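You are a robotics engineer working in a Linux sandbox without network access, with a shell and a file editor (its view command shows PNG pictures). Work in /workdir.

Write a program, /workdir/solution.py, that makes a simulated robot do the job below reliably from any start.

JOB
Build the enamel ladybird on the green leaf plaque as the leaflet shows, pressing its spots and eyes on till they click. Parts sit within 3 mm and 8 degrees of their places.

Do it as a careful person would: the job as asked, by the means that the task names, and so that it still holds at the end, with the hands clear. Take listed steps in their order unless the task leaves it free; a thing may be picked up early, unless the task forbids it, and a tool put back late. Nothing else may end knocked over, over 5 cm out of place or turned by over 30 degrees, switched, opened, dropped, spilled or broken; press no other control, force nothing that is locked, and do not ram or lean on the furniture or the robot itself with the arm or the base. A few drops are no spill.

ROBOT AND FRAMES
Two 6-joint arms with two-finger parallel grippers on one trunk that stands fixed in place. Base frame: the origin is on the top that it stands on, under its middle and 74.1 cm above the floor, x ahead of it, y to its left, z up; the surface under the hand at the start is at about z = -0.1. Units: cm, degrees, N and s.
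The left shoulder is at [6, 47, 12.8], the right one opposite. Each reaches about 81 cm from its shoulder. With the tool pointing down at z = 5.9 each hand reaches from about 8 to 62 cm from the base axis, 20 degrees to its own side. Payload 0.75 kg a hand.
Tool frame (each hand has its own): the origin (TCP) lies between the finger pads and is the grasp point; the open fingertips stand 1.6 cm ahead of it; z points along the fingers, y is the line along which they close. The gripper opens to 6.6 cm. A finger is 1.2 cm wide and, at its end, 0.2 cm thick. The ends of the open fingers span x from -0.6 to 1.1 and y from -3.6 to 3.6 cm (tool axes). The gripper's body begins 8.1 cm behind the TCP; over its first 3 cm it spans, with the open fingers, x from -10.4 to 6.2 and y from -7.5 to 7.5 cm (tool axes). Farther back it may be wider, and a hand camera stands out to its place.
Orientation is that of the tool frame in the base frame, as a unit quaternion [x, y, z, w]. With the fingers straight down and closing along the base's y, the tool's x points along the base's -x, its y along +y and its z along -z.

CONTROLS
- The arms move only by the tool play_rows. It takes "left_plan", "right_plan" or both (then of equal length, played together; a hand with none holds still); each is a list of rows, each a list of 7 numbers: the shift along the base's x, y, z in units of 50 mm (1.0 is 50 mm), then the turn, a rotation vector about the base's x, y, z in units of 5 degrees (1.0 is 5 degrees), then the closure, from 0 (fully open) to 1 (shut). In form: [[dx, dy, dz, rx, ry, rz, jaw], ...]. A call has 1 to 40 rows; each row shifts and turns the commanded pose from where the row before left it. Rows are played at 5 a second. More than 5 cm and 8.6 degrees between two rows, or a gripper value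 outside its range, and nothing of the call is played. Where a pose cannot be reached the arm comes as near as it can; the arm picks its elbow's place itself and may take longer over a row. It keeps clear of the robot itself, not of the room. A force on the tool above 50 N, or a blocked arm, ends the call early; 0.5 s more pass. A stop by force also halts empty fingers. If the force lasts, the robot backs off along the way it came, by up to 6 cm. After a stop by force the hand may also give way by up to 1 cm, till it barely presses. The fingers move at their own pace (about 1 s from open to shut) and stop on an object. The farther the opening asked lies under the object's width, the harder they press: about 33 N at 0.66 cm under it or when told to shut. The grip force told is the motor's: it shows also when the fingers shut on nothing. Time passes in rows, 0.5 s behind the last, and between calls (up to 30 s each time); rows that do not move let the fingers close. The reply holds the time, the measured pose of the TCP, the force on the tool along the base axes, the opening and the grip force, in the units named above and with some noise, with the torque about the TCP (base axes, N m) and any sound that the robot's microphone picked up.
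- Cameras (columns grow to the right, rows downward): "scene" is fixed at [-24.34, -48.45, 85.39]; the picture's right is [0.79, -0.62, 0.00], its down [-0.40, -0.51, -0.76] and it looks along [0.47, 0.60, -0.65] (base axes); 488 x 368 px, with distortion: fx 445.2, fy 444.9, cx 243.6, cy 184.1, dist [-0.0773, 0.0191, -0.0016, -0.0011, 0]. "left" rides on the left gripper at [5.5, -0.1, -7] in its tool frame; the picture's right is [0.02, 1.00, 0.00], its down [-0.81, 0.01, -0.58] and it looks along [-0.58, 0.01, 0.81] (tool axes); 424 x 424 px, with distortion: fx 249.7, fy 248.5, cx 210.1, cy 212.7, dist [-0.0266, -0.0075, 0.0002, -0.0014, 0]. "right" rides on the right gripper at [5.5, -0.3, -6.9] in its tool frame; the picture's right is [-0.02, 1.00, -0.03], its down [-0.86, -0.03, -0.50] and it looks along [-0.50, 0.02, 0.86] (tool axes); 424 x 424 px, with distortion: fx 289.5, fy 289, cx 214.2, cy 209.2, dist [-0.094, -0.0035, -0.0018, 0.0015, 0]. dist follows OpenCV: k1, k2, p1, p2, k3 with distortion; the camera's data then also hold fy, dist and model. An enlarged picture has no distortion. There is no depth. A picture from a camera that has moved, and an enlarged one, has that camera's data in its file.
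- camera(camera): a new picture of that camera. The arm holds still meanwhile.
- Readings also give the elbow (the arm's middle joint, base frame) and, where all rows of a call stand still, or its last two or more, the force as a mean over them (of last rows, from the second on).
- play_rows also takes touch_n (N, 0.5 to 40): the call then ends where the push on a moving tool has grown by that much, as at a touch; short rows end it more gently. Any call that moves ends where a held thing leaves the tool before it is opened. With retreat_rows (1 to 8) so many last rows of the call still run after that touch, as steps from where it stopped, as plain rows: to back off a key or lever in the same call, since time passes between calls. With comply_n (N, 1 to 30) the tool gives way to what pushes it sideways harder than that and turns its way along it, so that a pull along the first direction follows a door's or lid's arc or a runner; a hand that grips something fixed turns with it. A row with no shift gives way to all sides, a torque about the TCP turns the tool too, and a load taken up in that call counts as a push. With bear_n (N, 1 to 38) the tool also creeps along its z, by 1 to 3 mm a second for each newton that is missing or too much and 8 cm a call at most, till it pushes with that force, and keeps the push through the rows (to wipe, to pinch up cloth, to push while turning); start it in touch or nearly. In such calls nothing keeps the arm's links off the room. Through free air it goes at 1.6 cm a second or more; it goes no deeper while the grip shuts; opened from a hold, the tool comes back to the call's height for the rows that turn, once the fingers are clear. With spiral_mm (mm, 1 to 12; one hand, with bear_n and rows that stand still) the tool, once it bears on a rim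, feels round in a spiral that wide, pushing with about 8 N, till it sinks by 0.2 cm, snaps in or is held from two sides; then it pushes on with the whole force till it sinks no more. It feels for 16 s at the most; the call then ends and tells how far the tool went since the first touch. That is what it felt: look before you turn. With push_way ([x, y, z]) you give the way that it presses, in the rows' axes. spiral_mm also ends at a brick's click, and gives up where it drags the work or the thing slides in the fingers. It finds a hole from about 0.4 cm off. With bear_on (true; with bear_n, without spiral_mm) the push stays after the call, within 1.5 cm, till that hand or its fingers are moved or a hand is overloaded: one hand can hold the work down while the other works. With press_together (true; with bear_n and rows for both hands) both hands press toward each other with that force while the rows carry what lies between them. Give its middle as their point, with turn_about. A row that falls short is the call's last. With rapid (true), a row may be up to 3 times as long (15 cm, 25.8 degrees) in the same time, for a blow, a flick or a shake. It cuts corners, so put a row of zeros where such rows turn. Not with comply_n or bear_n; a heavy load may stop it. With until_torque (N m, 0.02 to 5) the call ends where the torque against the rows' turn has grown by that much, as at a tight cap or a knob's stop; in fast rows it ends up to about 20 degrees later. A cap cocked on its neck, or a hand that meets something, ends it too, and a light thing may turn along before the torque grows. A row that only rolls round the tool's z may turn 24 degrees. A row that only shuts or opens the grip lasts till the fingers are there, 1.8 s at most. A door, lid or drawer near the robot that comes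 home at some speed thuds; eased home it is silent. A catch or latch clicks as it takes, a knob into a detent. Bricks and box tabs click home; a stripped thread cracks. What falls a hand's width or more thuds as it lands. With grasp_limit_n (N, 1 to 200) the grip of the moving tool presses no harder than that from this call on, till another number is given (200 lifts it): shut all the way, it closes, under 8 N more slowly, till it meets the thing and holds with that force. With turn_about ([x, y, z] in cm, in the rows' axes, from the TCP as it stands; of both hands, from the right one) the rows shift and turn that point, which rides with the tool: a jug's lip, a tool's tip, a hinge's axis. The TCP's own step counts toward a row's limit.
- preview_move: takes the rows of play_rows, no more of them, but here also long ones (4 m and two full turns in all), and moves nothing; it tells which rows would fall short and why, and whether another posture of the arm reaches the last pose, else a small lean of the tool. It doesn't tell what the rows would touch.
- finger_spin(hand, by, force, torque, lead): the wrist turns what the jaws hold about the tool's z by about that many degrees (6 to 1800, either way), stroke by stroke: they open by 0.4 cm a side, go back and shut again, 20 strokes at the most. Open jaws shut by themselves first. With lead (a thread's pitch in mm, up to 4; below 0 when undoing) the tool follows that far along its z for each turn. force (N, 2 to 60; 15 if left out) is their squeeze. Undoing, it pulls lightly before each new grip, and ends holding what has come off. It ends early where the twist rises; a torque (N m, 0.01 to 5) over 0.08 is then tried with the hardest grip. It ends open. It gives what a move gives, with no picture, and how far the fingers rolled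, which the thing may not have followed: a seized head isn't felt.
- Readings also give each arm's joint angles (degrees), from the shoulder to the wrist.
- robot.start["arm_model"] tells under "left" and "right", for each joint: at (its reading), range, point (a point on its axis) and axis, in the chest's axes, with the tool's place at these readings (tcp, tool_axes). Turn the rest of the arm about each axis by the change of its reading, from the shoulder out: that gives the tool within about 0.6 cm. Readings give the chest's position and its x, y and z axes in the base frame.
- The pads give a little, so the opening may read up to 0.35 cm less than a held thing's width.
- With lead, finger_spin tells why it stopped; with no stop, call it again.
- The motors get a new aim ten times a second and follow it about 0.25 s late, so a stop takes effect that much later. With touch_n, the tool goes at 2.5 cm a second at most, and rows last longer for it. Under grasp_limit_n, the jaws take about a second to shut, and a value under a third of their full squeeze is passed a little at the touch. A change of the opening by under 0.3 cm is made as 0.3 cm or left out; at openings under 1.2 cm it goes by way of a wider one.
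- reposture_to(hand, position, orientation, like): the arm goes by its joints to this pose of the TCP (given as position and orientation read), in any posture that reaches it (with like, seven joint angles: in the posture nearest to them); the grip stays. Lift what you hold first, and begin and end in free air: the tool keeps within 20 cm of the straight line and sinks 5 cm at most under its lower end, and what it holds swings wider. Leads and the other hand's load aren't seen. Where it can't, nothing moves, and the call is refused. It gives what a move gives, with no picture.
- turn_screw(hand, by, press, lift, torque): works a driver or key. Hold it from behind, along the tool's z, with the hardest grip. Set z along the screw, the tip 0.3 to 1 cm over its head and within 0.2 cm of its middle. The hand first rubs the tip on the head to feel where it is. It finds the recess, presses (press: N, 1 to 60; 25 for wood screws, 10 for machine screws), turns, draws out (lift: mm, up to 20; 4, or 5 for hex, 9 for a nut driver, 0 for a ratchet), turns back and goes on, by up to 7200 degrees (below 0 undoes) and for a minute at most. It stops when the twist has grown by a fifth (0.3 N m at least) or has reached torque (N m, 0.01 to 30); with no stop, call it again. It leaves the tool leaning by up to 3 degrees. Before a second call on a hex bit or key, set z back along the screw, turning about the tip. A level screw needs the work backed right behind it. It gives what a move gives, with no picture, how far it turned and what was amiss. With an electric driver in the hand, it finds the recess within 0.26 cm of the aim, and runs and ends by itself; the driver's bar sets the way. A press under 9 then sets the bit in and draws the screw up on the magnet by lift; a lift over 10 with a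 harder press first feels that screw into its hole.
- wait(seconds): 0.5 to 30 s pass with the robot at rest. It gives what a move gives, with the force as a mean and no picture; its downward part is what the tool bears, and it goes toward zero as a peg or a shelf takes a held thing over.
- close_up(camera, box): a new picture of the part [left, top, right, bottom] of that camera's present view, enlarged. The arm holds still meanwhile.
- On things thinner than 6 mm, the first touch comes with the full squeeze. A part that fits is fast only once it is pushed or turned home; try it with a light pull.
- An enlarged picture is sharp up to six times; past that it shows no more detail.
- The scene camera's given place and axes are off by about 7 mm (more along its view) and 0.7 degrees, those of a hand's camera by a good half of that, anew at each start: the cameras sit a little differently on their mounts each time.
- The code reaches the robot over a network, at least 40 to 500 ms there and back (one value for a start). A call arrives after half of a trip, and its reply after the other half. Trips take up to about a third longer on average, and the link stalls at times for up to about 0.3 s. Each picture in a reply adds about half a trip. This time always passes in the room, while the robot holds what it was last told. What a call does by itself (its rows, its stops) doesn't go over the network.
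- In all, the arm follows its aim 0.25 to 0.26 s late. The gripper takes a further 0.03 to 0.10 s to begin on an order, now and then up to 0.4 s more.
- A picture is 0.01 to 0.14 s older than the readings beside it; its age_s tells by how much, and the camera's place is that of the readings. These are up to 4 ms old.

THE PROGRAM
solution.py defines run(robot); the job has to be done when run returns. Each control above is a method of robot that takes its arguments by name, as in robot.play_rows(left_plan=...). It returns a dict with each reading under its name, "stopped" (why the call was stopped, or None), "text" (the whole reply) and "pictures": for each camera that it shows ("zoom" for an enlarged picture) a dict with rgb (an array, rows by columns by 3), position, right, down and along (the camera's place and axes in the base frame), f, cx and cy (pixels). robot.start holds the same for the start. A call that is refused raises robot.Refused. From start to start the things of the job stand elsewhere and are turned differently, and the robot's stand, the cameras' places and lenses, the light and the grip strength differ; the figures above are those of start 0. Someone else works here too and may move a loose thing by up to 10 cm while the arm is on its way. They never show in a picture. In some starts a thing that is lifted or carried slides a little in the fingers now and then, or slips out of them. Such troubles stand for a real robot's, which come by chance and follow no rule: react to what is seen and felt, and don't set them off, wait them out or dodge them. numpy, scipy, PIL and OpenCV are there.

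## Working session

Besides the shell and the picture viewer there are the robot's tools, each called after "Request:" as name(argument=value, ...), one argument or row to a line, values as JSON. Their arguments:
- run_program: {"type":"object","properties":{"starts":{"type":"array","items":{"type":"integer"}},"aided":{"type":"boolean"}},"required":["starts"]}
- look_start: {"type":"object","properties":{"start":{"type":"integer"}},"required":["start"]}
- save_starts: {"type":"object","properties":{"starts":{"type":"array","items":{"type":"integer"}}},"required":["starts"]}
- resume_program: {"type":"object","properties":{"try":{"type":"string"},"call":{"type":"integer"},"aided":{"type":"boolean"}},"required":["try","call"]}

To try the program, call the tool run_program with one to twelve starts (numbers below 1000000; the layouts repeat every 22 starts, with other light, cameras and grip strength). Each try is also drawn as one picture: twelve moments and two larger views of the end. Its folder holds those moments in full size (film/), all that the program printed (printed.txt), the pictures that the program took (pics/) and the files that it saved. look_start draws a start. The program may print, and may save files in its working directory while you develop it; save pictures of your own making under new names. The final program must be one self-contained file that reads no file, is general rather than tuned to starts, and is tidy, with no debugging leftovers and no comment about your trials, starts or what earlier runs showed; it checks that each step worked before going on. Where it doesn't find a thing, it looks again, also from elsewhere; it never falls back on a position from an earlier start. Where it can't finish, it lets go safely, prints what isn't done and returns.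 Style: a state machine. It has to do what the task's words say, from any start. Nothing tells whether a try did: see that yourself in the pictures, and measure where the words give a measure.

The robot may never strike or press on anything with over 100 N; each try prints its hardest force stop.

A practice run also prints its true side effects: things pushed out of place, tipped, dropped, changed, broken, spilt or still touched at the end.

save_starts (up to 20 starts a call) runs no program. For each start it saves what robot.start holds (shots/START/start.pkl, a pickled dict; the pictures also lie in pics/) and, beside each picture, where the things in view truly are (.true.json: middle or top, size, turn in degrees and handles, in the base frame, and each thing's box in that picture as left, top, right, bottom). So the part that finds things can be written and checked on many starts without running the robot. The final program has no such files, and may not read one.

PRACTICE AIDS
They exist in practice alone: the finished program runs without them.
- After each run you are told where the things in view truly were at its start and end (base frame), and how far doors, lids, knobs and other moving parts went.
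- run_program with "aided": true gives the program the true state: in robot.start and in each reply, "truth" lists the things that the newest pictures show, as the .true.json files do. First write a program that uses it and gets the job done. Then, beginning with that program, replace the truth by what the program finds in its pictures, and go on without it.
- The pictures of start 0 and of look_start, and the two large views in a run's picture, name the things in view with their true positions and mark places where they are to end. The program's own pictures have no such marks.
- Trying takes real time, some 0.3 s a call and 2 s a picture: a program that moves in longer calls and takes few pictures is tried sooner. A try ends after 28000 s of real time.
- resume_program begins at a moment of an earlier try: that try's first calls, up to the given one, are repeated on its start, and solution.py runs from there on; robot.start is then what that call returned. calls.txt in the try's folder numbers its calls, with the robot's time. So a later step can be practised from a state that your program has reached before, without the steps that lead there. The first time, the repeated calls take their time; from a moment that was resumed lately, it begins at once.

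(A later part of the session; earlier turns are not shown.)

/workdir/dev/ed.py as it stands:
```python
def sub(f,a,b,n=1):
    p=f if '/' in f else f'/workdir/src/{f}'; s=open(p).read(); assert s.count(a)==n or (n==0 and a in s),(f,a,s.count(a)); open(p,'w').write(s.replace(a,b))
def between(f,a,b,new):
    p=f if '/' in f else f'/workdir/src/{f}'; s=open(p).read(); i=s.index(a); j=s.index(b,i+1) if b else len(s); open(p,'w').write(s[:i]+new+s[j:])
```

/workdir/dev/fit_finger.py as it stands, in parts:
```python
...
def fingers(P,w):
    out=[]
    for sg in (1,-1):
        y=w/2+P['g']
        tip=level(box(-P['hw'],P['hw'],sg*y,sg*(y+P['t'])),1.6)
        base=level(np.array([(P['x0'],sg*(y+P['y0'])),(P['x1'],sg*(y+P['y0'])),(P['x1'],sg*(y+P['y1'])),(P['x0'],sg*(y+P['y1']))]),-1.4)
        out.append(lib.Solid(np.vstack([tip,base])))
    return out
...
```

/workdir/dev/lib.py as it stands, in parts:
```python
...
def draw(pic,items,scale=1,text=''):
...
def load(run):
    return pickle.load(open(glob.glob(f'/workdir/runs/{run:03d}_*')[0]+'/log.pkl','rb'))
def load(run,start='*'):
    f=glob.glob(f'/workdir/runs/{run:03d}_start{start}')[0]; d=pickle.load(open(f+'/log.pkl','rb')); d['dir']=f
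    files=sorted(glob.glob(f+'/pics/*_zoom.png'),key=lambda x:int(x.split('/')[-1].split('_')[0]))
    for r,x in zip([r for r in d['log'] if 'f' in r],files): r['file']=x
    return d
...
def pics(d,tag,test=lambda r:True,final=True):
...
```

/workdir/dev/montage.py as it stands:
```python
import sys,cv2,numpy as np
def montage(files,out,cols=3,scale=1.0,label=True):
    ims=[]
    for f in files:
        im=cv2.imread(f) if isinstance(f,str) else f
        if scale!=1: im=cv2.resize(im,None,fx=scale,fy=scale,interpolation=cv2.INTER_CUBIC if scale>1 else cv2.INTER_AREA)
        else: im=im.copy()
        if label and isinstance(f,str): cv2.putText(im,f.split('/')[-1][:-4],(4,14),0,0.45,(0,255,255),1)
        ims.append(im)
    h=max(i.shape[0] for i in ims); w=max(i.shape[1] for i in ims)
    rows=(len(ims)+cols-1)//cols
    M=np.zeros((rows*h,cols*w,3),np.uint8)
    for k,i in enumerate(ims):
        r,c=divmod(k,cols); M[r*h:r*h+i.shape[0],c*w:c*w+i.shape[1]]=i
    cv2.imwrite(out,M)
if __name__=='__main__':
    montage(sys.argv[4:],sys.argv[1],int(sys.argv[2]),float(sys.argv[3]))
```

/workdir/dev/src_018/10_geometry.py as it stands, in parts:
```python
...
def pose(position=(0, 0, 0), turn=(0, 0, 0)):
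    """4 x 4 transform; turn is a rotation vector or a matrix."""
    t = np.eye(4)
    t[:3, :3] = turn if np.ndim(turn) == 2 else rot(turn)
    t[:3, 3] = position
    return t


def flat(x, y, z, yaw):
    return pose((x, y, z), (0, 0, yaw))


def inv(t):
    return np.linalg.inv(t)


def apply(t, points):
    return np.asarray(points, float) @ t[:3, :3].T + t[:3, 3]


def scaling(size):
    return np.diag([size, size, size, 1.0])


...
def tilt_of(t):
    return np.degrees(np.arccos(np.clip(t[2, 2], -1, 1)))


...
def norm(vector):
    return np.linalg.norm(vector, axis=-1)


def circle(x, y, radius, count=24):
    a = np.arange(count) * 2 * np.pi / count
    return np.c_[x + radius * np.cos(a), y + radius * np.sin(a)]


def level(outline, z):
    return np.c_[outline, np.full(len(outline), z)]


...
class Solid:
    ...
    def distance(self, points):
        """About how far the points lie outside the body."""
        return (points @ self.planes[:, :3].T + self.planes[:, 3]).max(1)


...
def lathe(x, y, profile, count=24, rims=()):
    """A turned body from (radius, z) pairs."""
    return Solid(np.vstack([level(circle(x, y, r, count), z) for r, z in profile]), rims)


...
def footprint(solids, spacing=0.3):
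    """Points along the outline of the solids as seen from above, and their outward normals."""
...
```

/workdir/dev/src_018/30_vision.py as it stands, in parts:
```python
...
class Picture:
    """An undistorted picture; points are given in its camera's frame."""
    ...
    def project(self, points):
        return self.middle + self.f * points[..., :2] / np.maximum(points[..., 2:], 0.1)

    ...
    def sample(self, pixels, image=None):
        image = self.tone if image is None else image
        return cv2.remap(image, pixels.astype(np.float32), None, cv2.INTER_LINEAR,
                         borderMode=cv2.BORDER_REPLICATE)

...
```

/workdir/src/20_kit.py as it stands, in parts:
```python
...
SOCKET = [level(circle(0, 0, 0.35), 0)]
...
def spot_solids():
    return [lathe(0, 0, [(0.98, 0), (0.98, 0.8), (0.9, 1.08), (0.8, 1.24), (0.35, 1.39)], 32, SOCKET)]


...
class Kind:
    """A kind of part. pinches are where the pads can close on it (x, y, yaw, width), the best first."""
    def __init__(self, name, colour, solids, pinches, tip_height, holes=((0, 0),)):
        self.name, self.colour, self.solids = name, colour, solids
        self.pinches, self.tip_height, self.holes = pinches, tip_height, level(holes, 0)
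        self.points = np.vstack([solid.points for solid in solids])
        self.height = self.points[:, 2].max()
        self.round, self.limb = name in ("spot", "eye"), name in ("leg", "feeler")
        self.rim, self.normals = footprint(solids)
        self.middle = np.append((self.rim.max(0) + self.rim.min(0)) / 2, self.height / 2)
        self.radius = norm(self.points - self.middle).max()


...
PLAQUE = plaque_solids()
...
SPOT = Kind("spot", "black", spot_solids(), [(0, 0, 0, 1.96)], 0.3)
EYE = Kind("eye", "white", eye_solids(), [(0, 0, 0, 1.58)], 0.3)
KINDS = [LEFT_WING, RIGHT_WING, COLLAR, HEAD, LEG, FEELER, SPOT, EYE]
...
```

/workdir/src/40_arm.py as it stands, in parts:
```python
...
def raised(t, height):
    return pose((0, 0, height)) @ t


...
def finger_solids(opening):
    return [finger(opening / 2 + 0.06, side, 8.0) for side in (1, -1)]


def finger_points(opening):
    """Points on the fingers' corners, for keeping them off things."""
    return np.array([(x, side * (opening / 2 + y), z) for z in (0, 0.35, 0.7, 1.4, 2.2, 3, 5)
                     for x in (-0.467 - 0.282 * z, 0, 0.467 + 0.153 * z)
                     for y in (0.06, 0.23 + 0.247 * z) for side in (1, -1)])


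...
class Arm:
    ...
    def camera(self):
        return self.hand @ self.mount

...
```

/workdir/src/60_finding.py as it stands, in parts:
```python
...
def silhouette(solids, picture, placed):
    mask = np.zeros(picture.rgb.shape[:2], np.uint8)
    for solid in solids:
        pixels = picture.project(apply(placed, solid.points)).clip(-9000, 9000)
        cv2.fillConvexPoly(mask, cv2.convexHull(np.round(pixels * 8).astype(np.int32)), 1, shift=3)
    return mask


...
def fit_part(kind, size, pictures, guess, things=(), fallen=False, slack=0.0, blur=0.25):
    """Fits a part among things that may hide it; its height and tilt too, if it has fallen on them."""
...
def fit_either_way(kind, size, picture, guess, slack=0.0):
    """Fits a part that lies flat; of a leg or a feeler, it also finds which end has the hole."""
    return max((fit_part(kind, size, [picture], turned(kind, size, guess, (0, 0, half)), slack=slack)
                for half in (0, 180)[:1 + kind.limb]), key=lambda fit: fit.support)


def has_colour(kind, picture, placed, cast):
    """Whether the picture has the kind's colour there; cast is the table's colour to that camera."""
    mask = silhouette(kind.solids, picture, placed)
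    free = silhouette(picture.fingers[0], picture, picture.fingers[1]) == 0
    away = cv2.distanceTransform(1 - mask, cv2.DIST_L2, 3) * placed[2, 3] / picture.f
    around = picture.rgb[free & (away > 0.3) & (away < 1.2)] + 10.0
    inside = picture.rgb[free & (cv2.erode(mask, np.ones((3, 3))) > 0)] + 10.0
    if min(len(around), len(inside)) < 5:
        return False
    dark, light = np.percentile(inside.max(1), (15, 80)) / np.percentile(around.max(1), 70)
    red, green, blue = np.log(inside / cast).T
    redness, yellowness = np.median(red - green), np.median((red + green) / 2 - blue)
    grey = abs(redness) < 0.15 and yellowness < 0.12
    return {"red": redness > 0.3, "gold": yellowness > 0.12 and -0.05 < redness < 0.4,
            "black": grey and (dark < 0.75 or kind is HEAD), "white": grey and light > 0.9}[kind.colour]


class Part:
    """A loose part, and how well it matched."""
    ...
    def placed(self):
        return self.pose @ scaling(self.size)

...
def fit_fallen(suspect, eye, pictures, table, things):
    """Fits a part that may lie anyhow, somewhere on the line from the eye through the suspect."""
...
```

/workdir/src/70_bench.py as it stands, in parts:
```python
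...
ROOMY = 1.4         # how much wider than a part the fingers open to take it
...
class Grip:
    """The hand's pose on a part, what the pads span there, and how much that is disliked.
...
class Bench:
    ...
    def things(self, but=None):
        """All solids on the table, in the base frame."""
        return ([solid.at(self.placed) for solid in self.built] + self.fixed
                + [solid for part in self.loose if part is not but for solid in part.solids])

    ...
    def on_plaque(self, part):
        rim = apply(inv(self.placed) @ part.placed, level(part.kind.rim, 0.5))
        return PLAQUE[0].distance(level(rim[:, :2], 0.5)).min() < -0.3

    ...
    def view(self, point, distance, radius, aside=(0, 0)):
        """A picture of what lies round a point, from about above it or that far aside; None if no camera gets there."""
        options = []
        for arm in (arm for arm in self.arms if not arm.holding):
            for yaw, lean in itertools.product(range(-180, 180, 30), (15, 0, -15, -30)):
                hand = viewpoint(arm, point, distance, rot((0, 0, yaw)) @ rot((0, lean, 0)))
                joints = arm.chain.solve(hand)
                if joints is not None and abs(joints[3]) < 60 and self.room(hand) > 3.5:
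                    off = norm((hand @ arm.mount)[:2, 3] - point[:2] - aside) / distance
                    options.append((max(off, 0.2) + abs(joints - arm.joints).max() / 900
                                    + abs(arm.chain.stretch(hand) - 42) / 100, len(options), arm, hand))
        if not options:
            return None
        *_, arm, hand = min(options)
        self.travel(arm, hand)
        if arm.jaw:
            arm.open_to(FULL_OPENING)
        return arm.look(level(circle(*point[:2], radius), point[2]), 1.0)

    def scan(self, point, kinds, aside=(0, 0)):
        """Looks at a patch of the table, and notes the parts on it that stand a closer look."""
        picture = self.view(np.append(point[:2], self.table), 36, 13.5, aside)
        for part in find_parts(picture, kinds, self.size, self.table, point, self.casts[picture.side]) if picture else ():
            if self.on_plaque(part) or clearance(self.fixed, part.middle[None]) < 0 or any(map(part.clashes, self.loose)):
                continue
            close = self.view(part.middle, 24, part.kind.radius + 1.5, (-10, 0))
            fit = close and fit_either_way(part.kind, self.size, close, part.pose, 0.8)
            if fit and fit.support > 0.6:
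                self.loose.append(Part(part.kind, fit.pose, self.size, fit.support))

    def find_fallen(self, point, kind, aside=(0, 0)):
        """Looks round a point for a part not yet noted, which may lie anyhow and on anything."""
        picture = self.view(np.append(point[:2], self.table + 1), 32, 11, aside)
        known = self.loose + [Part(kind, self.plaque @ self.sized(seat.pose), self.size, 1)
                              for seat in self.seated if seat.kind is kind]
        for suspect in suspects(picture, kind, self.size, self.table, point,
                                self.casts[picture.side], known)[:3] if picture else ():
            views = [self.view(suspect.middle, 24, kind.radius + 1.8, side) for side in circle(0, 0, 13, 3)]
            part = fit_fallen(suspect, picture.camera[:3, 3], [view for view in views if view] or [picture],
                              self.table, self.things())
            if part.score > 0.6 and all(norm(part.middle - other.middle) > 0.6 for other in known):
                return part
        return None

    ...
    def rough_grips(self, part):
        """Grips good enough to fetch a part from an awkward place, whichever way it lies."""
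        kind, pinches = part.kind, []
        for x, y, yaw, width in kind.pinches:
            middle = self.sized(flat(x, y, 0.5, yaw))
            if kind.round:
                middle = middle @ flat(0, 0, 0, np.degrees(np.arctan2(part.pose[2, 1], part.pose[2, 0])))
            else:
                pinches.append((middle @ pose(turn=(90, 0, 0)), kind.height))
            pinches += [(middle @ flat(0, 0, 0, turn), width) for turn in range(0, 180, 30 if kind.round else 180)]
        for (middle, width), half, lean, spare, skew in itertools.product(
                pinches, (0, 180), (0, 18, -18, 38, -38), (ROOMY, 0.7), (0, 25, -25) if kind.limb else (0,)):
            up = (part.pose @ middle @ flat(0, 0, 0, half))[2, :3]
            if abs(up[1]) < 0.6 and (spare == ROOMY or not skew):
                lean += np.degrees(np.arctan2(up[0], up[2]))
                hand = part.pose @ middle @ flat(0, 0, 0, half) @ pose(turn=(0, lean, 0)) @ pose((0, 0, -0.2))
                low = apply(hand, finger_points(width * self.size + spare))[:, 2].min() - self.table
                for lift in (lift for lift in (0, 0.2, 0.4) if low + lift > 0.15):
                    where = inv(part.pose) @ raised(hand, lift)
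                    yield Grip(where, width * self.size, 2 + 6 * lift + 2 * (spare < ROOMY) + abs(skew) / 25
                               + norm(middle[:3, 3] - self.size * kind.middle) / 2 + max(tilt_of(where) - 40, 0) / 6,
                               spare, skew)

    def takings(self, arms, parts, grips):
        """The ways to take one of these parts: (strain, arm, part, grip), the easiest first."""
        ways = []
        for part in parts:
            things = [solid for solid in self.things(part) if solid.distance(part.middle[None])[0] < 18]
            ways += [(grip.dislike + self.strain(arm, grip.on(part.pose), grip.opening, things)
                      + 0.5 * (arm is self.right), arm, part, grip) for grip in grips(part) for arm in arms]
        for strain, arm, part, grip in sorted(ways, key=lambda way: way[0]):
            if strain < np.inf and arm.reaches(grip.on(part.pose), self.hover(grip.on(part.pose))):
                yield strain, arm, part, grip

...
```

```bash
cd /workdir/runs/021_start120 && sed -n '455,466p;508,523p;625,655p' trace.txt | cut -c1-250; cd /workdir/dev; python3 - <<'E'
import cv2,numpy as np
d='/workdir/runs/021_start120/ov/'
im=np.vstack([cv2.imread(d+f'{n}fallen.png') for n in (1246,1527,1548)])
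cv2.imwrite('/workdir/view/m.png',cv2.resize(im,None,fx=.7,fy=.7,interpolation=cv2.INTER_AREA))
E
```

```text
[1122] 1263s choose (14, 'spot')
   left [16.06 -0.32 -0.33] yaw 0 grip 0 tilt 0 at [0.  0.  0.3] skew 0 open 3.3 None
[1122] 1263s pick (14, 'spot')
  #1127 _sight_loose sup 0.79/96 x [ 0.08 -0.15  0.  ]
  #1130 _sight_loose sup 0.69/127 x [ 0.07  0.01 -0.  ]
  lower gate 1.00: 24@193 21@146 9@123 8@89 17@78 3@62 7@39 7@19 15@-26 turned [ 0.5   0.11 -0.06] stretch 49
  #1139 _sight_loose sup 0.50/135 x [-0.06 -0.    0.01]
[1138] 1277s relocate (14, 'spot')
  #1146 scan sup 0.62/80 x [ 0.06 -0.09 -0.02]
   2 ['eye 28,37 1.00', 'eye 47,-22 0.98', 'spot 15,30 0.65', 'spot 33,-0 0.80', 'spot 53,-12 0.86', 'spot 26,-23 0.70', 'spot 16,-0 0.62']
[1145] 1285s choose (14, 'spot')
   left [15.11 29.88 -0.35] yaw -60 grip -60 tilt 0 at [0.  0.  0.3] skew 0 open 3.3 None
  push 40 [ 0.03 -0.09 -0.06] [ 6.  -6.7 24.9] 0.0
  push 0 [-0.14  0.22  0.11] [ 2.  -2.3 -4. ] 0.0
[1229] 1457s check (14, 'spot')
  #1232 _sight_plaque sup 0.72/626 x [-0.03 -0.01  0.05  0.14]
  #1233 check sup 0.83/135 x [ 0.02  0.01  0.01  0.21 -1.39  1.12]
[1232] 1459s tick_off (14, 'spot')
[1232] 1459s choose (15, 'spot')
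   right [ 25.81 -23.46  -0.33] yaw 0 grip 0 tilt 0 at [0.  0.  0.3] skew 0 open 3.3 [22.  0.]
[1232] 1460s pick (15, 'spot')
  #1237 _sight_loose sup 0.46/96 x [0.07 0.03 0.  ]
[1236] 1466s relocate (15, 'spot')
  #1242 scan sup 0.31/80 x [-0.29  0.06 -0.  ]
   2 ['eye 28,37 1.00', 'eye 47,-22 0.98', 'spot 33,-0 0.80', 'spot 53,-12 0.86', 'spot 16,-0 0.62']
[1241] 1470s find_fallen (15, 'spot')
  #1246 fallen 0.87 0.80 [ 25.67 -23.46  -0.29] tilt 180 truth [] 0s
[1250] 1486s choose (15, 'spot')
  push 32 [ 0.01 -0.   -0.01] [ 2.5 -2.7 24.5] 0.0
  SOUND 1472 heard: snap
  push 36 [ 0.02 -0.01 -0.07] [ 3.4 -4.7 27.7] 0.0
  push 0 [-0.04  0.05  0.15] [-1.   3.9 -1.3] 0.0
[1475] 1869s check (16, 'spot')
  #1478 _sight_plaque sup 0.73/650 x [-0.01 -0.04  0.12  0.01]
  #1479 check sup 0.83/90 x [ 0.05  0.04 -0.02  1.06 -2.9   1.15]
[1478] 1871s tick_off (16, 'spot')
[1478] 1871s choose (17, 'spot')
   right [ 25.67 -23.46  -0.29] yaw 117 grip -113 tilt 142 at [-0.05 -0.11  0.65] skew 0 open 3.3 [22.03 -0.03]
[1478] 1872s pick (17, 'spot')
  #1483 _sight_loose sup 1.00/146 x [-0.    0.   -0.07  0.45]
  #1486 _sight_loose sup 0.94/199 x [ 0.04  0.01 -0.04 -0.29]
  lower gate 1.00: 9@192 10@148 9@118 10@93 2@70 7@47 9@32 10@16 19@5 3@2 turned [-0.35  0.09  0.83] stretch 38
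  #1497 _sight_loose sup 0.92/222 x [ 0.   -0.03  0.    0.05]
  jaws 0.00 -> 1.79 [-0.06  0.02 -0.    0.04 -0.05 -0.34]
[1500] 1890s lay_aside (17, 'spot')
[1516] 1907s find_fallen (17, 'spot')
  #1527 fallen 0.79 0.67 [22.23 -0.   -0.  ] tilt 88 truth [] 0s
[1532] 1940s choose (17, 'spot')
   right [22.23 -0.   -0.  ] yaw 135 grip -171 tilt 50 at [0.15 0.03 0.37] skew 0 open 3.3 [26.12 -0.  ]
[1532] 1942s pick (17, 'spot')
  #1536 _sight_loose sup 0.46/99 x [ 0.34 -0.22 -0.01  0.73]
[1535] 1945s relocate (17, 'spot')
   2 ['eye 28,37 1.00', 'eye 47,-22 0.98', 'spot 16,-0 0.62']
[1538] 1949s find_fallen (17, 'spot')
  #1548 fallen 0.79 0.61 [22.25 -0.   -0.04] tilt 89 truth [] 0s
[1553] 1979s choose (17, 'spot')
   left [16.13 -0.45 -0.35] yaw 0 grip 0 tilt 0 at [0.  0.  0.3] skew 0 open 3.3 None
[1553] 1979s pick (17, 'spot')
  #1558 _sight_loose sup 0.78/97 x [ 0.02 -0.01  0.01]
```

View /workdir/view/m.png

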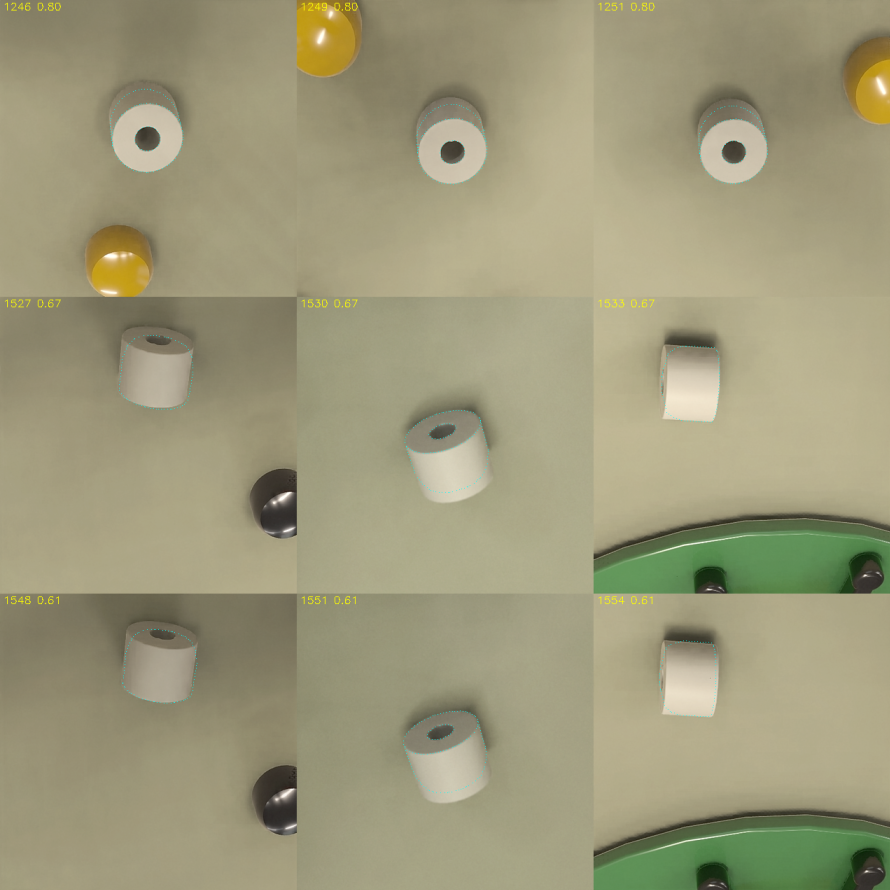

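```bash
cd /workdir/runs/021_start120 && ls; cat printed.txt | tail -20 | cut -c1-600; ls film; ls /workdir/shots | head -50; python3 - <<'E'
import json,glob,collections
names=collections.Counter()
for f in glob.glob('/workdir/shots/*/pics/*scene.true.json'):
    d=json.load(open(f))
    T=d if isinstance(d,list) else d.get('things',d)
    for t in T: names[t['name']]+=1
print(names)
E
```

```text
calls.txt
film
film.png
log.pkl
ov
pics
printed.txt
solution.py
trace.txt
148 search 0; 979 press_top 12; 1057 press_top 13; 1138 relocate 14; 1205 press_top 14; 1236 relocate 15; 1241 find_fallen 15; 1329 press_top 15; 1456 press_top 16; 1516 find_fallen 17; 1535 relocate 17; 1538 find_fallen 17; 1609 press_top 17; 1687 press_top 18; 2421s real
00_0s.png
01_57s.png
02_153s.png
03_251s.png
04_399s.png
05_618s.png
06_939s.png
07_1156s.png
08_1425s.png
09_1755s.png
10_2396s.png
11_2738s.png
0
1
10
11
12
13
14
15
16
17
18
19
2
20
21
22
23
24
25
3
4
5
6
7
8
9
Counter({'ladybird leg': 156, 'ladybird spot': 78, 'ladybird feeler': 52, 'leaf plaque': 26, 'right wing case': 26, 'left wing case': 26, 'ladybird collar': 26, 'ladybird head': 26})
```

```bash
cd /workdir/dev && cat > t11.py <<'E'
from lib import *
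import re
# collect close views of all round things in the survey pictures
out=[]
for f in sorted(glob.glob('/workdir/runs/021_start*')):
    d=load(21,f.split('start')[1]); P=pics(d,'view',lambda r:r['state'] in('survey','search'))
    last=[r for r in d['log'] if r['state']=='pick'][0]
    for k,w,s in last['loose']:
        if k not in('spot','eye'): continue
        kind=SPOT if k=='spot' else EYE
        best=None
        for p in P:
            u=p.project(apply(inv(p.camera)@w,kind.middle))
            if p.f>900 and norm(u-212)<60: best=p
        if best is not None:
            im=draw(best,[])[100:324,100:324].copy(); cv2.putText(im,f'{f[-3:]} {k} {s:.2f}',(4,14),0,.5,(0,255,255),1)
            out.append((k,s,im))
print(len(out))
montage([o[2] for o in sorted(out,key=lambda o:o[:2]) if o[0]=='spot'][:70],'/workdir/view/m.png',10,.62)
E
python3 t11.py
```

```text
99
```

View /workdir/view/m.png

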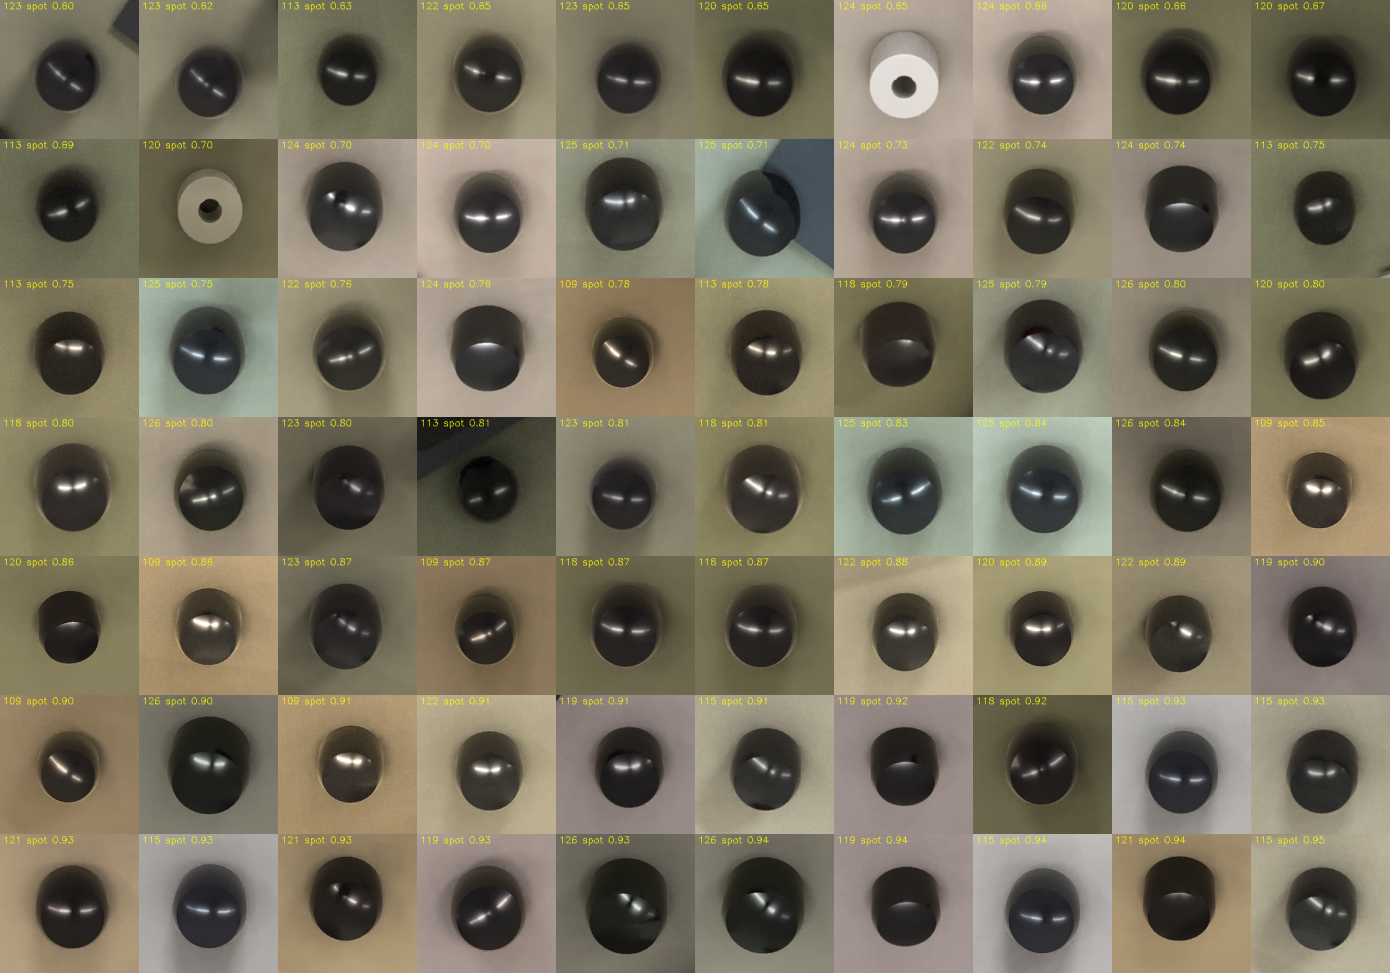

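```bash
cd /workdir/dev && cat > t12.py <<'E'
from lib import *
# dataset: (start, kind, pose, size, picture) for confirm views of all loose parts
D=[]
for f in sorted(glob.glob('/workdir/runs/021_start*')):
    d=load(21,f.split('start')[1]); P=pics(d,'view',lambda r:r['state'] in('survey','search'))
    last=[r for r in d['log'] if r['state']=='pick'][0]; K={k.name:k for k in KINDS}
    for k,w,s in last['loose']:
        kind=K[k]; c=[]
        for p in P:
            q=apply(inv(p.camera)@w@scaling(last['size']),kind.middle)
            if abs(norm(q)-24)<2.5 and norm(p.project(q)-212)<50: c.append(p)
        if c: D.append((int(f[-3:]),k,w,last['size'],s,c[-1].rec,'confirm'))
    for r in d['log']:
        if r['tag']=='_sight_loose': D.append((int(f[-3:]),r['kind'],r['pose'],r['size'],1,r,'loose'))
pickle.dump(D,open('ds21.pkl','wb')); print(len(D))
E
python3 t12.py; cat >> lib.py <<'E'
def pic(r):
    p=Picture(dict(r,rgb=cv2.imread(r['file'])[:,:,::-1])); p.side=r['cam']; p.n=r['n']; p.rec=r; p.camera=r['camera']; p.opening=r['opening']
    p.fingers=(finger_solids(p.opening),inv(r['mount']),.12); return p
K={k.name:k for k in KINDS}
E
cat > t13.py <<'E'
from lib import *
D=pickle.load(open('ds21.pkl','rb')); R=collections.defaultdict(list)
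for st,k,w,size,s,r,tag in D:
    p=pic(r); kind=K[k]; placed=inv(p.camera)@w@scaling(size)
    mask = silhouette(kind.solids, p, placed); free = silhouette(p.fingers[0], p, p.fingers[1]) == 0
    away = cv2.distanceTransform(1 - mask, cv2.DIST_L2, 3) * placed[2, 3] / p.f
    around = p.rgb[free & (away > 0.3) & (away < 1.2)] + 10.0
    inside = p.rgb[free & (cv2.erode(mask, np.ones((3, 3))) > 0)] + 10.0
    if len(inside)<5: continue
    q=np.percentile(inside.max(1), (15,50,60, 80)) / np.percentile(around.max(1), 70)
    red, green, blue = np.log(inside / r['cast']).T
    bush=k=='spot' and q[1]>.9
    if bush: print(st,r['n'],q,size)
    R[k+'BUSH'*int(bush),tag].append([*q,np.median(red - green), np.median((red + green) / 2 - blue)])
for k,v in sorted(R.items()): v=np.array(v); print(k,len(v),'\n  ',v.min(0),'\n  ',v.max(0))
E
python3 t13.py
```

```text
1239
120 141 [1.089 1.393 1.402 1.438] 0.9876291939833324
120 1237 [1.052 1.302 1.354 1.396] 0.9876291939833324
120 1483 [1.153 1.371 1.388 1.418] 0.9876291939833324
120 1486 [0.918 1.361 1.366 1.377] 0.9876291939833324
120 1497 [0.944 1.345 1.35  1.362] 0.9876291939833324
120 1536 [0.641 0.938 1.014 1.145] 0.9876291939833324
124 156 [0.854 1.229 1.234 1.24 ] 1.012544845192706
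126 1164 [0.936 0.955 0.962 0.974] 1.0507811944640562
('collar', 'confirm') 12 
   [ 0.693  1.124  1.129  1.139 -0.079 -0.183] 
   [ 1.079  1.521  1.533  1.545  0.018 -0.037]
('collar', 'loose') 63 
   [ 0.545  0.71   0.725  0.79  -0.074 -0.191] 
   [ 1.423  1.562  1.584  1.708  0.031 -0.033]
('eye', 'confirm') 25 
   [ 0.494  0.84   0.93   1.054 -0.064 -0.228] 
   [0.974 1.327 1.392 1.469 0.157 0.488]
('eye', 'loose') 102 
   [ 0.202  0.702  0.734  0.782 -0.069 -0.187] 
   [0.824 1.234 1.317 1.471 0.029 0.   ]
('feeler', 'confirm') 23 
   [0.643 0.808 0.828 0.848 0.092 0.584] 
   [0.913 1.214 1.265 1.413 0.279 1.162]
('feeler', 'loose') 78 
   [0.315 0.519 0.598 0.722 0.094 0.483] 
   [0.933 1.343 1.379 1.57  0.272 1.212]
('head', 'confirm') 12 
   [ 0.274  0.279  0.284  0.284 -0.067 -0.195] 
   [ 0.358  0.374  0.379  0.389  0.031 -0.047]
('head', 'loose') 66 
   [ 0.096  0.167  0.185  0.259 -0.057 -0.22 ] 
   [ 0.221  0.394  0.511  1.06   0.038 -0.078]
('left wing case', 'confirm') 7 
   [0.837 0.922 1.02  1.219 0.485 0.147] 
   [1.16  1.355 1.384 1.494 1.5   0.912]
('left wing case', 'loose') 60 
   [0.545 0.643 0.692 0.814 0.913 0.21 ] 
   [1.153 1.234 1.252 1.315 1.528 1.586]
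('leg', 'confirm') 72 
   [ 0.197  0.269  0.294  0.329 -0.049 -0.231] 
   [ 0.367  0.438  0.478  0.601  0.035 -0.071]
('leg', 'loose') 255 
   [ 0.091  0.137  0.187  0.286 -0.048 -0.259] 
   [ 0.944  0.981  0.994  1.093  0.033 -0.   ]
('right wing case', 'confirm') 8 
   [0.817 0.925 0.941 0.973 0.991 0.103] 
   [1.197 1.322 1.372 1.443 1.427 1.701]
('right wing case', 'loose') 66 
   [0.563 0.665 0.696 0.747 0.932 0.223] 
   [1.107 1.159 1.2   1.359 1.562 1.555]
('spot', 'confirm') 72 
   [ 0.236  0.253  0.258  0.281 -0.051 -0.217] 
   [0.395 0.428 0.452 0.575 0.047 0.034]
('spot', 'loose') 310 
   [ 0.108  0.236  0.261  0.298 -0.051 -0.233] 
   [0.389 0.521 0.697 0.858 0.058 0.032]
('spotBUSH', 'confirm') 2 
   [ 0.854  1.229  1.234  1.24  -0.047 -0.105] 
   [ 1.089  1.393  1.402  1.438 -0.002 -0.076]
('spotBUSH', 'loose') 6 
   [ 0.641  0.938  0.962  0.974 -0.065 -0.12 ] 
   [ 1.153  1.371  1.388  1.418  0.004 -0.033]
```

```bash
cd /workdir/dev && cat > t14.py <<'E'
from lib import *
D=[x for x in pickle.load(open('ds21.pkl','rb')) if x[1]=='spot' and (x[0],x[5]['n']) not in {(120,141),(120,1237),(120,1483),(120,1486),(120,1497),(120,1536),(124,156),(126,1164)}]
# edge strength map in (r,z) on the camera-facing side
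rs=np.arange(.5,1.1,.02); zs=np.arange(.7,1.5,.02); acc=np.zeros((len(zs),len(rs)))
for st,k,w,size,s,r,tag in D[::2]:
    p=pic(r); w=fit_part(SPOT,size,[p],w,slack=.4,blur=.15).pose; T=inv(p.camera)@w@scaling(size); e=inv(T)[:3,3]
    a=np.arctan2(e[1],e[0])+np.radians(np.arange(-70,71,7))
    g=np.sqrt((cv2.Sobel(p.tone,-1,1,0)**2+cv2.Sobel(p.tone,-1,0,1)**2).sum(2))/4; g=g/(g+8)
    R,Z=np.meshgrid(rs,zs)
    for t in a:
        acc+=p.sample(p.project(apply(T,np.dstack([R*np.cos(t),R*np.sin(t),Z]))),g)
i,j=np.unravel_index(acc.argmax(),acc.shape); print(rs[j],zs[i])
acc=(acc-acc.min())/np.ptp(acc)
cv2.imwrite('/workdir/view/m.png',cv2.resize((acc[::-1]**2*255).astype(np.uint8),None,fx=12,fy=12,interpolation=cv2.INTER_NEAREST))
E
python3 t14.py
```

```text
0.8400000000000003 1.2200000000000004
```

View /workdir/view/m.png

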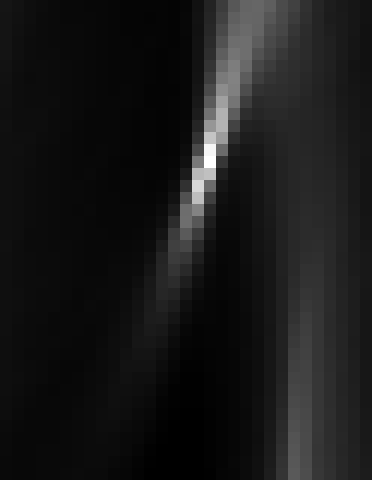

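```bash
cd /workdir/dev && cat > t15.py <<'E'
from lib import *
B={(120,141),(120,1237),(120,1483),(120,1486),(120,1497),(120,1536),(124,156),(126,1164)}
D=[x for x in pickle.load(open('ds21.pkl','rb')) if x[1]=='spot']
S2=Kind("spot","black",[lathe(0, 0, [(0.98, 0), (0.98, 0.8), (0.9, 1.08), (0.835, 1.21), (0.35, 1.39)], 32, SOCKET+[level(circle(0,0,.835,32),1.21)])],[(0,0,0,1.96)],.3)
R=[]
for st,k,w,size,s,r,tag in D:
    p=pic(r); a=fit_part(SPOT,size,[p],w,slack=.6,blur=.15); b=fit_part(S2,size,[p],w,slack=.6,blur=.15)
    if (st,r['n']) in B: print(st,r['n'],a.support,b.support)
    else: R.append((a.support,b.support,norm(a.pose[:3,3]-b.pose[:3,3]),st,r['n']))
R=np.array(R); print(np.percentile(R[:,:3],[0,2,10,50,90,100],axis=0)); print(R[np.argsort(R[:,1])[:8]])
E
python3 t15.py
```

```text
120 141 0.6956521739130435 0.38095238095238093
120 1237 0.4583333333333333 0.34104046242774566
120 1483 1.0 0.9931506849315068
120 1486 0.9396984924623115 0.9346733668341709
120 1497 0.9234234234234234 0.9234234234234234
120 1536 0.46464646464646464 0.3855421686746988
124 156 0.654320987654321 0.5140845070422535
126 1164 0.24742268041237114 0.11904761904761904
[[0.496 0.568 0.003]
 [0.591 0.646 0.004]
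 [0.671 0.758 0.011]
 [0.837 0.876 0.03 ]
 [0.935 0.935 0.079]
 [0.99  0.98  0.21 ]]
[[   0.625    0.568    0.044  123.      75.   ]
 [   0.729    0.576    0.023  123.    1046.   ]
 [   0.496    0.584    0.119  120.    1139.   ]
 [   0.671    0.608    0.023  113.    1389.   ]
 [   0.792    0.619    0.037  123.    1003.   ]
 [   0.611    0.625    0.046  113.    1392.   ]
 [   0.658    0.632    0.051  120.      86.   ]
 [   0.885    0.644    0.058  123.    1176.   ]]
```

```bash
cd /workdir/runs && for f in 01[45689]_*/trace.txt 02*/trace.txt; do echo "$f: $(grep -E '^\[.*(lost|slipped)|^DROP' $f | awk '{printf "%s %s %s %s; ", $1,$3,$4,$5}' | cut -c1-400)"; done; grep -h " fallen " 01[89]_*/trace.txt 02*/trace.txt | cut -c1-140
```

```text
014_start0/trace.txt: 
014_start21/trace.txt: 
015_start100/trace.txt: [169] slipped (1, 'leg'); [222] slipped (1, 'leg'); [285] slipped (1, 'leg'); 
015_start101/trace.txt: 
015_start102/trace.txt: 
015_start103/trace.txt: 
015_start104/trace.txt: 
015_start105/trace.txt: [135] slipped (0, 'leg'); [240] slipped (1, 'leg'); [300] slipped (1, 'leg'); 
015_start106/trace.txt: 
015_start107/trace.txt: [743] slipped (10, 'collar'); [743] lost (10, 'collar'); [860] lost (11, 'head'); 
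016_start1/trace.txt: 
018_start107/trace.txt: [540] lost (8, 'left; 
018_start108/trace.txt: 
018_start109/trace.txt: 
018_start110/trace.txt: [557] slipped (7, 'feeler'); [616] slipped (7, 'feeler'); [648] slipped (7, 'feeler'); [715] slipped (7, 'feeler'); [774] slipped (7, 'feeler'); [834] slipped (7, 'feeler'); [893] slipped (7, 'feeler'); [934] slipped (7, 'feeler'); [963] slipped (7, 'feeler'); [1024] slipped (7, 'feeler'); [1439] slipped (10, 'collar'); [1440] lost (10, 'collar'); 
018_start111/trace.txt: DROP   ; [139] slipped (0, 'leg'); [140] lost (0, 'leg'); DROP   ; [214] slipped (1, 'leg'); [215] lost (1, 'leg'); DROP   ; [297] slipped (2, 'leg'); [298] lost (2, 'leg'); DROP   ; [374] slipped (3, 'leg'); [375] lost (3, 'leg'); DROP   ; [533] slipped (4, 'leg'); [534] lost (4, 'leg'); 
018_start112/trace.txt: 
018_start113/trace.txt: 
018_start114/trace.txt: DROP   ; [129] slipped (0, 'leg'); [130] lost (0, 'leg'); DROP   ; [253] slipped (2, 'leg'); [254] lost (2, 'leg'); DROP   ; [409] slipped (4, 'leg'); [410] lost (4, 'leg'); DROP   ; [683] slipped (7, 'feeler'); [684] lost (7, 'feeler'); DROP   ; [808] slipped (8, 'left; [809] lost (8, 'left; 
018_start115/trace.txt: 
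018_start116/trace.txt: DROP   ; [182] slipped (1, 'leg'); [183] lost (1, 'leg'); DROP   ; [269] slipped (2, 'leg'); [270] lost (2, 'leg'); DROP   ; [448] slipped (3, 'leg'); [449] lost (3, 'leg'); 
018_start117/trace.txt: 
018_start128/trace.txt: DROP   ; [136] slipped (0, 'leg'); [137] lost (0, 'leg'); DROP   ; [206] slipped (1, 'leg'); [207] lost (1, 'leg'); DROP   ; [425] slipped (2, 'leg'); [426] lost (2, 'leg'); 
021_start109/trace.txt: 
021_start113/trace.txt: 
021_start115/trace.txt: 
021_start118/trace.txt: 
021_start119/trace.txt: 
021_start120/trace.txt: 
021_start121/trace.txt: 
021_start122/trace.txt: 
021_start123/trace.txt: [854] lost (10, 'collar'); 
021_start124/trace.txt: 
021_start125/trace.txt: [791] lost (9, 'right; [1025] lost (11, 'head'); 
021_start126/trace.txt: 
  #549 fallen 0.81 1.96 [14.45  0.18  0.01] tilt 0 truth [([14.6, 0.1, 0.0], 0)] 0s
  #1135 fallen 0.87 1.82 [49.48 13.38  1.74] tilt 14 truth [([49.6, 13.1, 1.8], 13)] 0s
  #1448 fallen 0.72 1.27 [40.48  8.83  0.99] tilt 50 truth [] 1s
  #1457 fallen 0.64 1.47 [42.64 16.12  0.24] tilt 15 truth [] 1s
  #1465 fallen 0.63 1.51 [43.72 13.63  3.22] tilt 5 truth [([43.8, 14.7, 3.3], 4)] 1s
  #1475 fallen 0.94 1.86 [43.68 14.98  3.21] tilt 4 truth [([43.8, 14.7, 3.3], 4)] 1s
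  #146 fallen 0.84 1.88 [40.89 22.74  1.14] tilt 11 truth [([41.3, 22.3, 1.2], 12)] 0s
  #221 fallen 0.76 1.87 [34.6  24.83  0.73] tilt 74 truth [([35.0, 24.5, 0.9], 104)] 1s
  #305 fallen 0.85 1.79 [28.12 28.3   0.43] tilt 16 truth [([28.6, 28.0, 0.5], 15)] 1s
  #381 fallen 0.86 1.80 [37.38 13.78  1.54] tilt 18 truth [([37.7, 13.4, 1.5], 19)] 1s
  #540 fallen 0.73 1.84 [34.03 13.23  1.34] tilt 91 truth [([34.4, 12.9, 1.4], 90)] 1s
  #136 fallen 0.68 1.87 [33.42 28.08  0.4 ] tilt 1 truth [([33.1, 28.2, 0.4], 0)] 0s
  #260 fallen 0.76 1.78 [23.44 24.22  0.43] tilt 1 truth [([23.2, 24.3, 0.4], 0), ([25.4, 24.9, 0.4], 0)] 0s
  #416 fallen 0.75 1.80 [25.16 14.44  1.32] tilt 24 truth [([25.0, 14.5, 1.2], 25)] 1s
  #690 fallen 0.77 1.79 [42.32 16.55  0.2 ] tilt 13 truth [([42.1, 16.7, 0.1], 14)] 1s
  #816 fallen 0.84 1.93 [24.37 18.87  3.05] tilt 39 truth [([24.2, 18.9, 3.0], 39)] 1s
  #190 fallen 0.67 1.81 [24.9  21.24  0.72] tilt 0 truth [([24.9, 21.1, 0.8], 0)] 0s
  #276 fallen 0.80 1.48 [18.2  18.68  0.03] tilt 27 truth [([17.8, 18.6, 0.9], 90)] 0s
  #283 fallen 0.70 1.62 [21.22 15.93 -0.27] tilt 81 truth [] 1s
  #455 fallen 0.69 1.80 [32.22  6.23  0.68] tilt 1 truth [([32.2, 6.0, 0.8], 0)] 1s
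  #143 fallen 0.66 1.87 [36.4  15.32  1.24] tilt 17 truth [([36.6, 15.5, 1.5], 17)] 0s
  #213 fallen 0.84 1.83 [34.02 19.85  0.69] tilt 6 truth [([34.1, 20.1, 0.9], 6)] 1s
  #276 fallen 0.79 1.87 [38.15 16.62  1.14] tilt 89 truth [([38.3, 16.9, 1.4], 90)] 1s
  #357 fallen 0.76 1.40 [35.52 15.33  0.29] tilt 47 truth [] 1s
  #363 fallen 0.73 1.91 [38.17 16.63  1.11] tilt 90 truth [([38.3, 16.9, 1.4], 90)] 1s
  #432 fallen 0.67 1.73 [34.08 21.92  0.49] tilt 89 truth [([34.2, 22.1, 0.7], 91)] 1s
  #1246 fallen 0.87 0.80 [ 25.67 -23.46  -0.29] tilt 180 truth [] 0s
  #1527 fallen 0.79 0.67 [22.23 -0.   -0.  ] tilt 88 truth [] 0s
  #1548 fallen 0.79 0.61 [22.25 -0.   -0.04] tilt 89 truth [] 0s
  #863 fallen 0.89 0.74 [15.24 -2.03  0.42] tilt 1 truth [] 0s
  #800 fallen 0.88 0.91 [ 26.11 -17.06   0.33] tilt 0 truth [] 1s
  #909 fallen 0.89 0.92 [32.16  7.62  2.38] tilt 0 truth [] 1s
  #1032 fallen 0.80 0.89 [20.87 -0.83  0.41] tilt 1 truth [] 1s
```

```bash
cd /workdir/dev && rm -rf src_021 && cp -r ../src src_021 && python3 - <<'E'
from ed import *
sub('20_kit.py','''    return [lathe(0, 0, [(0.98, 0), (0.98, 0.8), (0.9, 1.08), (0.8, 1.24), (0.35, 1.39)], 32, SOCKET)]
''','''    return [lathe(0, 0, [(0.98, 0), (0.98, 0.8), (0.9, 1.08), (0.835, 1.21), (0.35, 1.39)], 32,
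                  SOCKET + [level(circle(0, 0, 0.835, 32), 1.21)])]
''')
sub('20_kit.py','''        self.rim, self.normals = footprint(solids)
''','''        self.convincing = 0.5 if name == "spot" else 0.7 if self.limb else 0.8      # share of its edges found
        self.rim, self.normals = footprint(solids)
''')
sub('60_finding.py','''def has_colour(kind, picture, placed, cast):
    """Whether the picture has the kind's colour there; cast is the table's colour to that camera."""
''','''def has_colour(kind, picture, placed, cast, exactly=False):
    """Whether the picture has the kind's colour about or exactly there; cast is the table's colour to that camera."""
''')
sub('60_finding.py','np.percentile(inside.max(1), (15, 80))','np.percentile(inside.max(1), (50 if exactly else 15, 80))')
sub('70_bench.py','''level(part.kind.rim, 0.5))
        return PLAQUE[0].distance(level(rim[:, :2], 0.5)).min() < -0.3''','''level(part.kind.rim, 0.5))
        return PLAQUE[0].distance(level(rim[:, :2], PLAQUE[0].centre[2])).min() < -0.2''')
sub('70_bench.py','''        """A picture of what lies round a point, from about above it or that far aside; None if no camera gets there."""''',
'''        """A picture of what lies round a point, from above it or one of the places aside; None if out of reach."""''')
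sub('70_bench.py','off = norm((hand @ arm.mount)[:2, 3] - point[:2] - aside) / distance','off = norm((hand @ arm.mount)[:2, 3] - point[:2] - aside).min() / distance')
sub('70_bench.py','''part.kind.radius + 1.5, (-10, 0))
            fit = close and fit_either_way(part.kind, self.size, close, part.pose, 0.8)
            if fit and fit.support > 0.6:
                self.loose.append(Part(part.kind, fit.pose, self.size, fit.support))
''','''part.kind.radius + 1.5, circle(0, 0, 14, 12))
            if close:
                fit = fit_either_way(part.kind, self.size, close, part.pose, 0.8)
                part = Part(part.kind, fit.pose, self.size, fit.support)
                self.loose += [part] * (part.score > part.kind.convincing and self.coloured(part, close))

    def coloured(self, part, picture):
        return bool(has_colour(part.kind, picture, inv(picture.camera) @ part.placed, self.casts[picture.side], True))
''')
sub('70_bench.py','''            part = fit_fallen(suspect, picture.camera[:3, 3], [view for view in views if view] or [picture],
                              self.table, self.things())
            if part.score > 0.6 and all(norm(part.middle - other.middle) > 0.6 for other in known):
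''','''            views = [view for view in views if view] or [picture]
            part = fit_fallen(suspect, picture.camera[:3, 3], views, self.table, self.things())
            if part.score > 0.3 + kind.convincing / 2 and any(self.coloured(part, view) for view in views) \\
                    and all(norm(part.middle - other.middle) > 0.6 for other in known):
''')
between('70_bench.py','            pinches += [(middle @ flat(0, 0, 0, turn), width)','    def takings','''            pinches += [(middle @ flat(0, 0, 0, turn), width) for turn in range(0, 180, 15 if kind.round else 180)]
        for (middle, width), half, lean, spare, skew in itertools.product(
                pinches, (0, 180), (0, 18, -18, 36, -36, 44, -44), (ROOMY, 0.7), (0, 25, -25) if kind.limb else (0,)):
            up = (part.pose @ middle @ flat(0, 0, 0, half))[2, :3]
            if abs(up[1]) < 0.6 and (spare == ROOMY or not skew):
                lean += np.degrees(np.arctan2(up[0], up[2]))
                hand = part.pose @ middle @ flat(0, 0, 0, half) @ pose(turn=(0, lean, 0))
                hand = raised(hand @ pose((0, 0, -0.55)), 0.35)
                low = apply(hand, finger_points(width * self.size + spare))[:, 2].min() - self.table
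                for lift in np.arange(max(0.2 - low, 0), 0.45, 0.2):
                    where = inv(part.pose) @ raised(hand, lift)
                    yield Grip(where, width * self.size, 2 + 6 * lift + 2 * (spare < ROOMY) + abs(skew) / 25
                               + norm(middle[:3, 3] - self.size * kind.middle) + max(tilt_of(where) - 40, 0) / 6,
                               spare, skew)

''')
E
sed -i 's/self.loose += \[part\] \* (part.score > part.kind.convincing and self.coloured(part, close))/if part.score > part.kind.convincing and self.coloured(part, close):\n                    self.loose.append(part)/; s/return bool(has_colour(part.kind, picture, inv(picture.camera) @ part.placed, self.casts\[picture.side\], True))/return has_colour(part.kind, picture, inv(picture.camera) @ part.placed, self.casts[picture.side], True)/' ../src/70_bench.py
cat t8.py; cat > t16.py <<'E'
from lib import *
d=load(21,120); L=[r for r in d['log'] if 'fallen' in r]
for r in L:
    F=r['fallen']; P=[pic(q) for q in d['log'] if q['n'] in F['ns']]
    for kind in (SPOT,EYE):
      for size in (r['size'],1.08,1.15):
        p=fit_fallen(Part(kind,F['suspect'],size,1),F['eye'],P,r['table'],[])
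        print(kind.name,size,round(p.score,2),round(tilt_of(p.pose)),[bool(has_colour(kind,q,inv(q.camera)@p.placed,q.rec['cast'],True)) for q in P])
E
python3 t16.py
```

```text
from lib import *
for st in map(int,sys.argv[2:]):
    d=load(int(sys.argv[1]),st); job=rebuild(d,100); b=job.bench
    print(st,[f'{q.kind.name} {q.middle[0]:.0f},{q.middle[1]:.0f} {q.score:.2f}' for q in b.loose if q.score<1.6],len(b.loose)); out=''
    for k in range(45):
        t=time.time(); r=job.choose()
        if r!=job.pick: out+=r.__name__; break
        g=job.grip; p=job.part
        out+=f'{ALL.index(job.seat)}{job.arm.side[0]}({p.middle[0]:.0f},{p.middle[1]:.0f})t{tilt_of(g.pose):.0f}'+(f's{g.skew}' if g.skew else '')+(f'[{time.time()-t:.0f}s]' if time.time()-t>2 else '')
        if job.aside is None: b.loose.remove(p); job.tick_off(); out+=' '
        else: w=job.aside@inv(g.pose); p.pose=flat(*w[:2,3],b.table,yaw_of(w)); job.tries['relay',job.seat]+=1; out+='>'
    print(out)
spot 0.9876291939833324 0.8 180 [False, False, False]
spot 1.08 0.67 6 [False, False, False]
spot 1.15 0.67 0 [False, False, False]
eye 0.9876291939833324 0.38 49 [True, True, True]
eye 1.08 0.39 86 [True, True, True]
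eye 1.15 0.39 174 [True, True, True]
spot 0.9876291939833324 0.53 89 [False, False, False]
spot 1.08 0.53 89 [False, False, False]
spot 1.15 0.49 91 [False, False, False]
eye 0.9876291939833324 0.43 69 [True, True, True]
eye 1.08 0.51 92 [True, True, True]
eye 1.15 0.59 90 [True, True, True]
spot 0.9876291939833324 0.47 89 [False, False, False]
spot 1.08 0.57 88 [False, False, False]
spot 1.15 0.55 86 [False, False, False]
eye 0.9876291939833324 0.37 69 [True, True, True]
eye 1.08 0.48 92 [True, True, True]
eye 1.15 0.55 91 [True, True, True]
```

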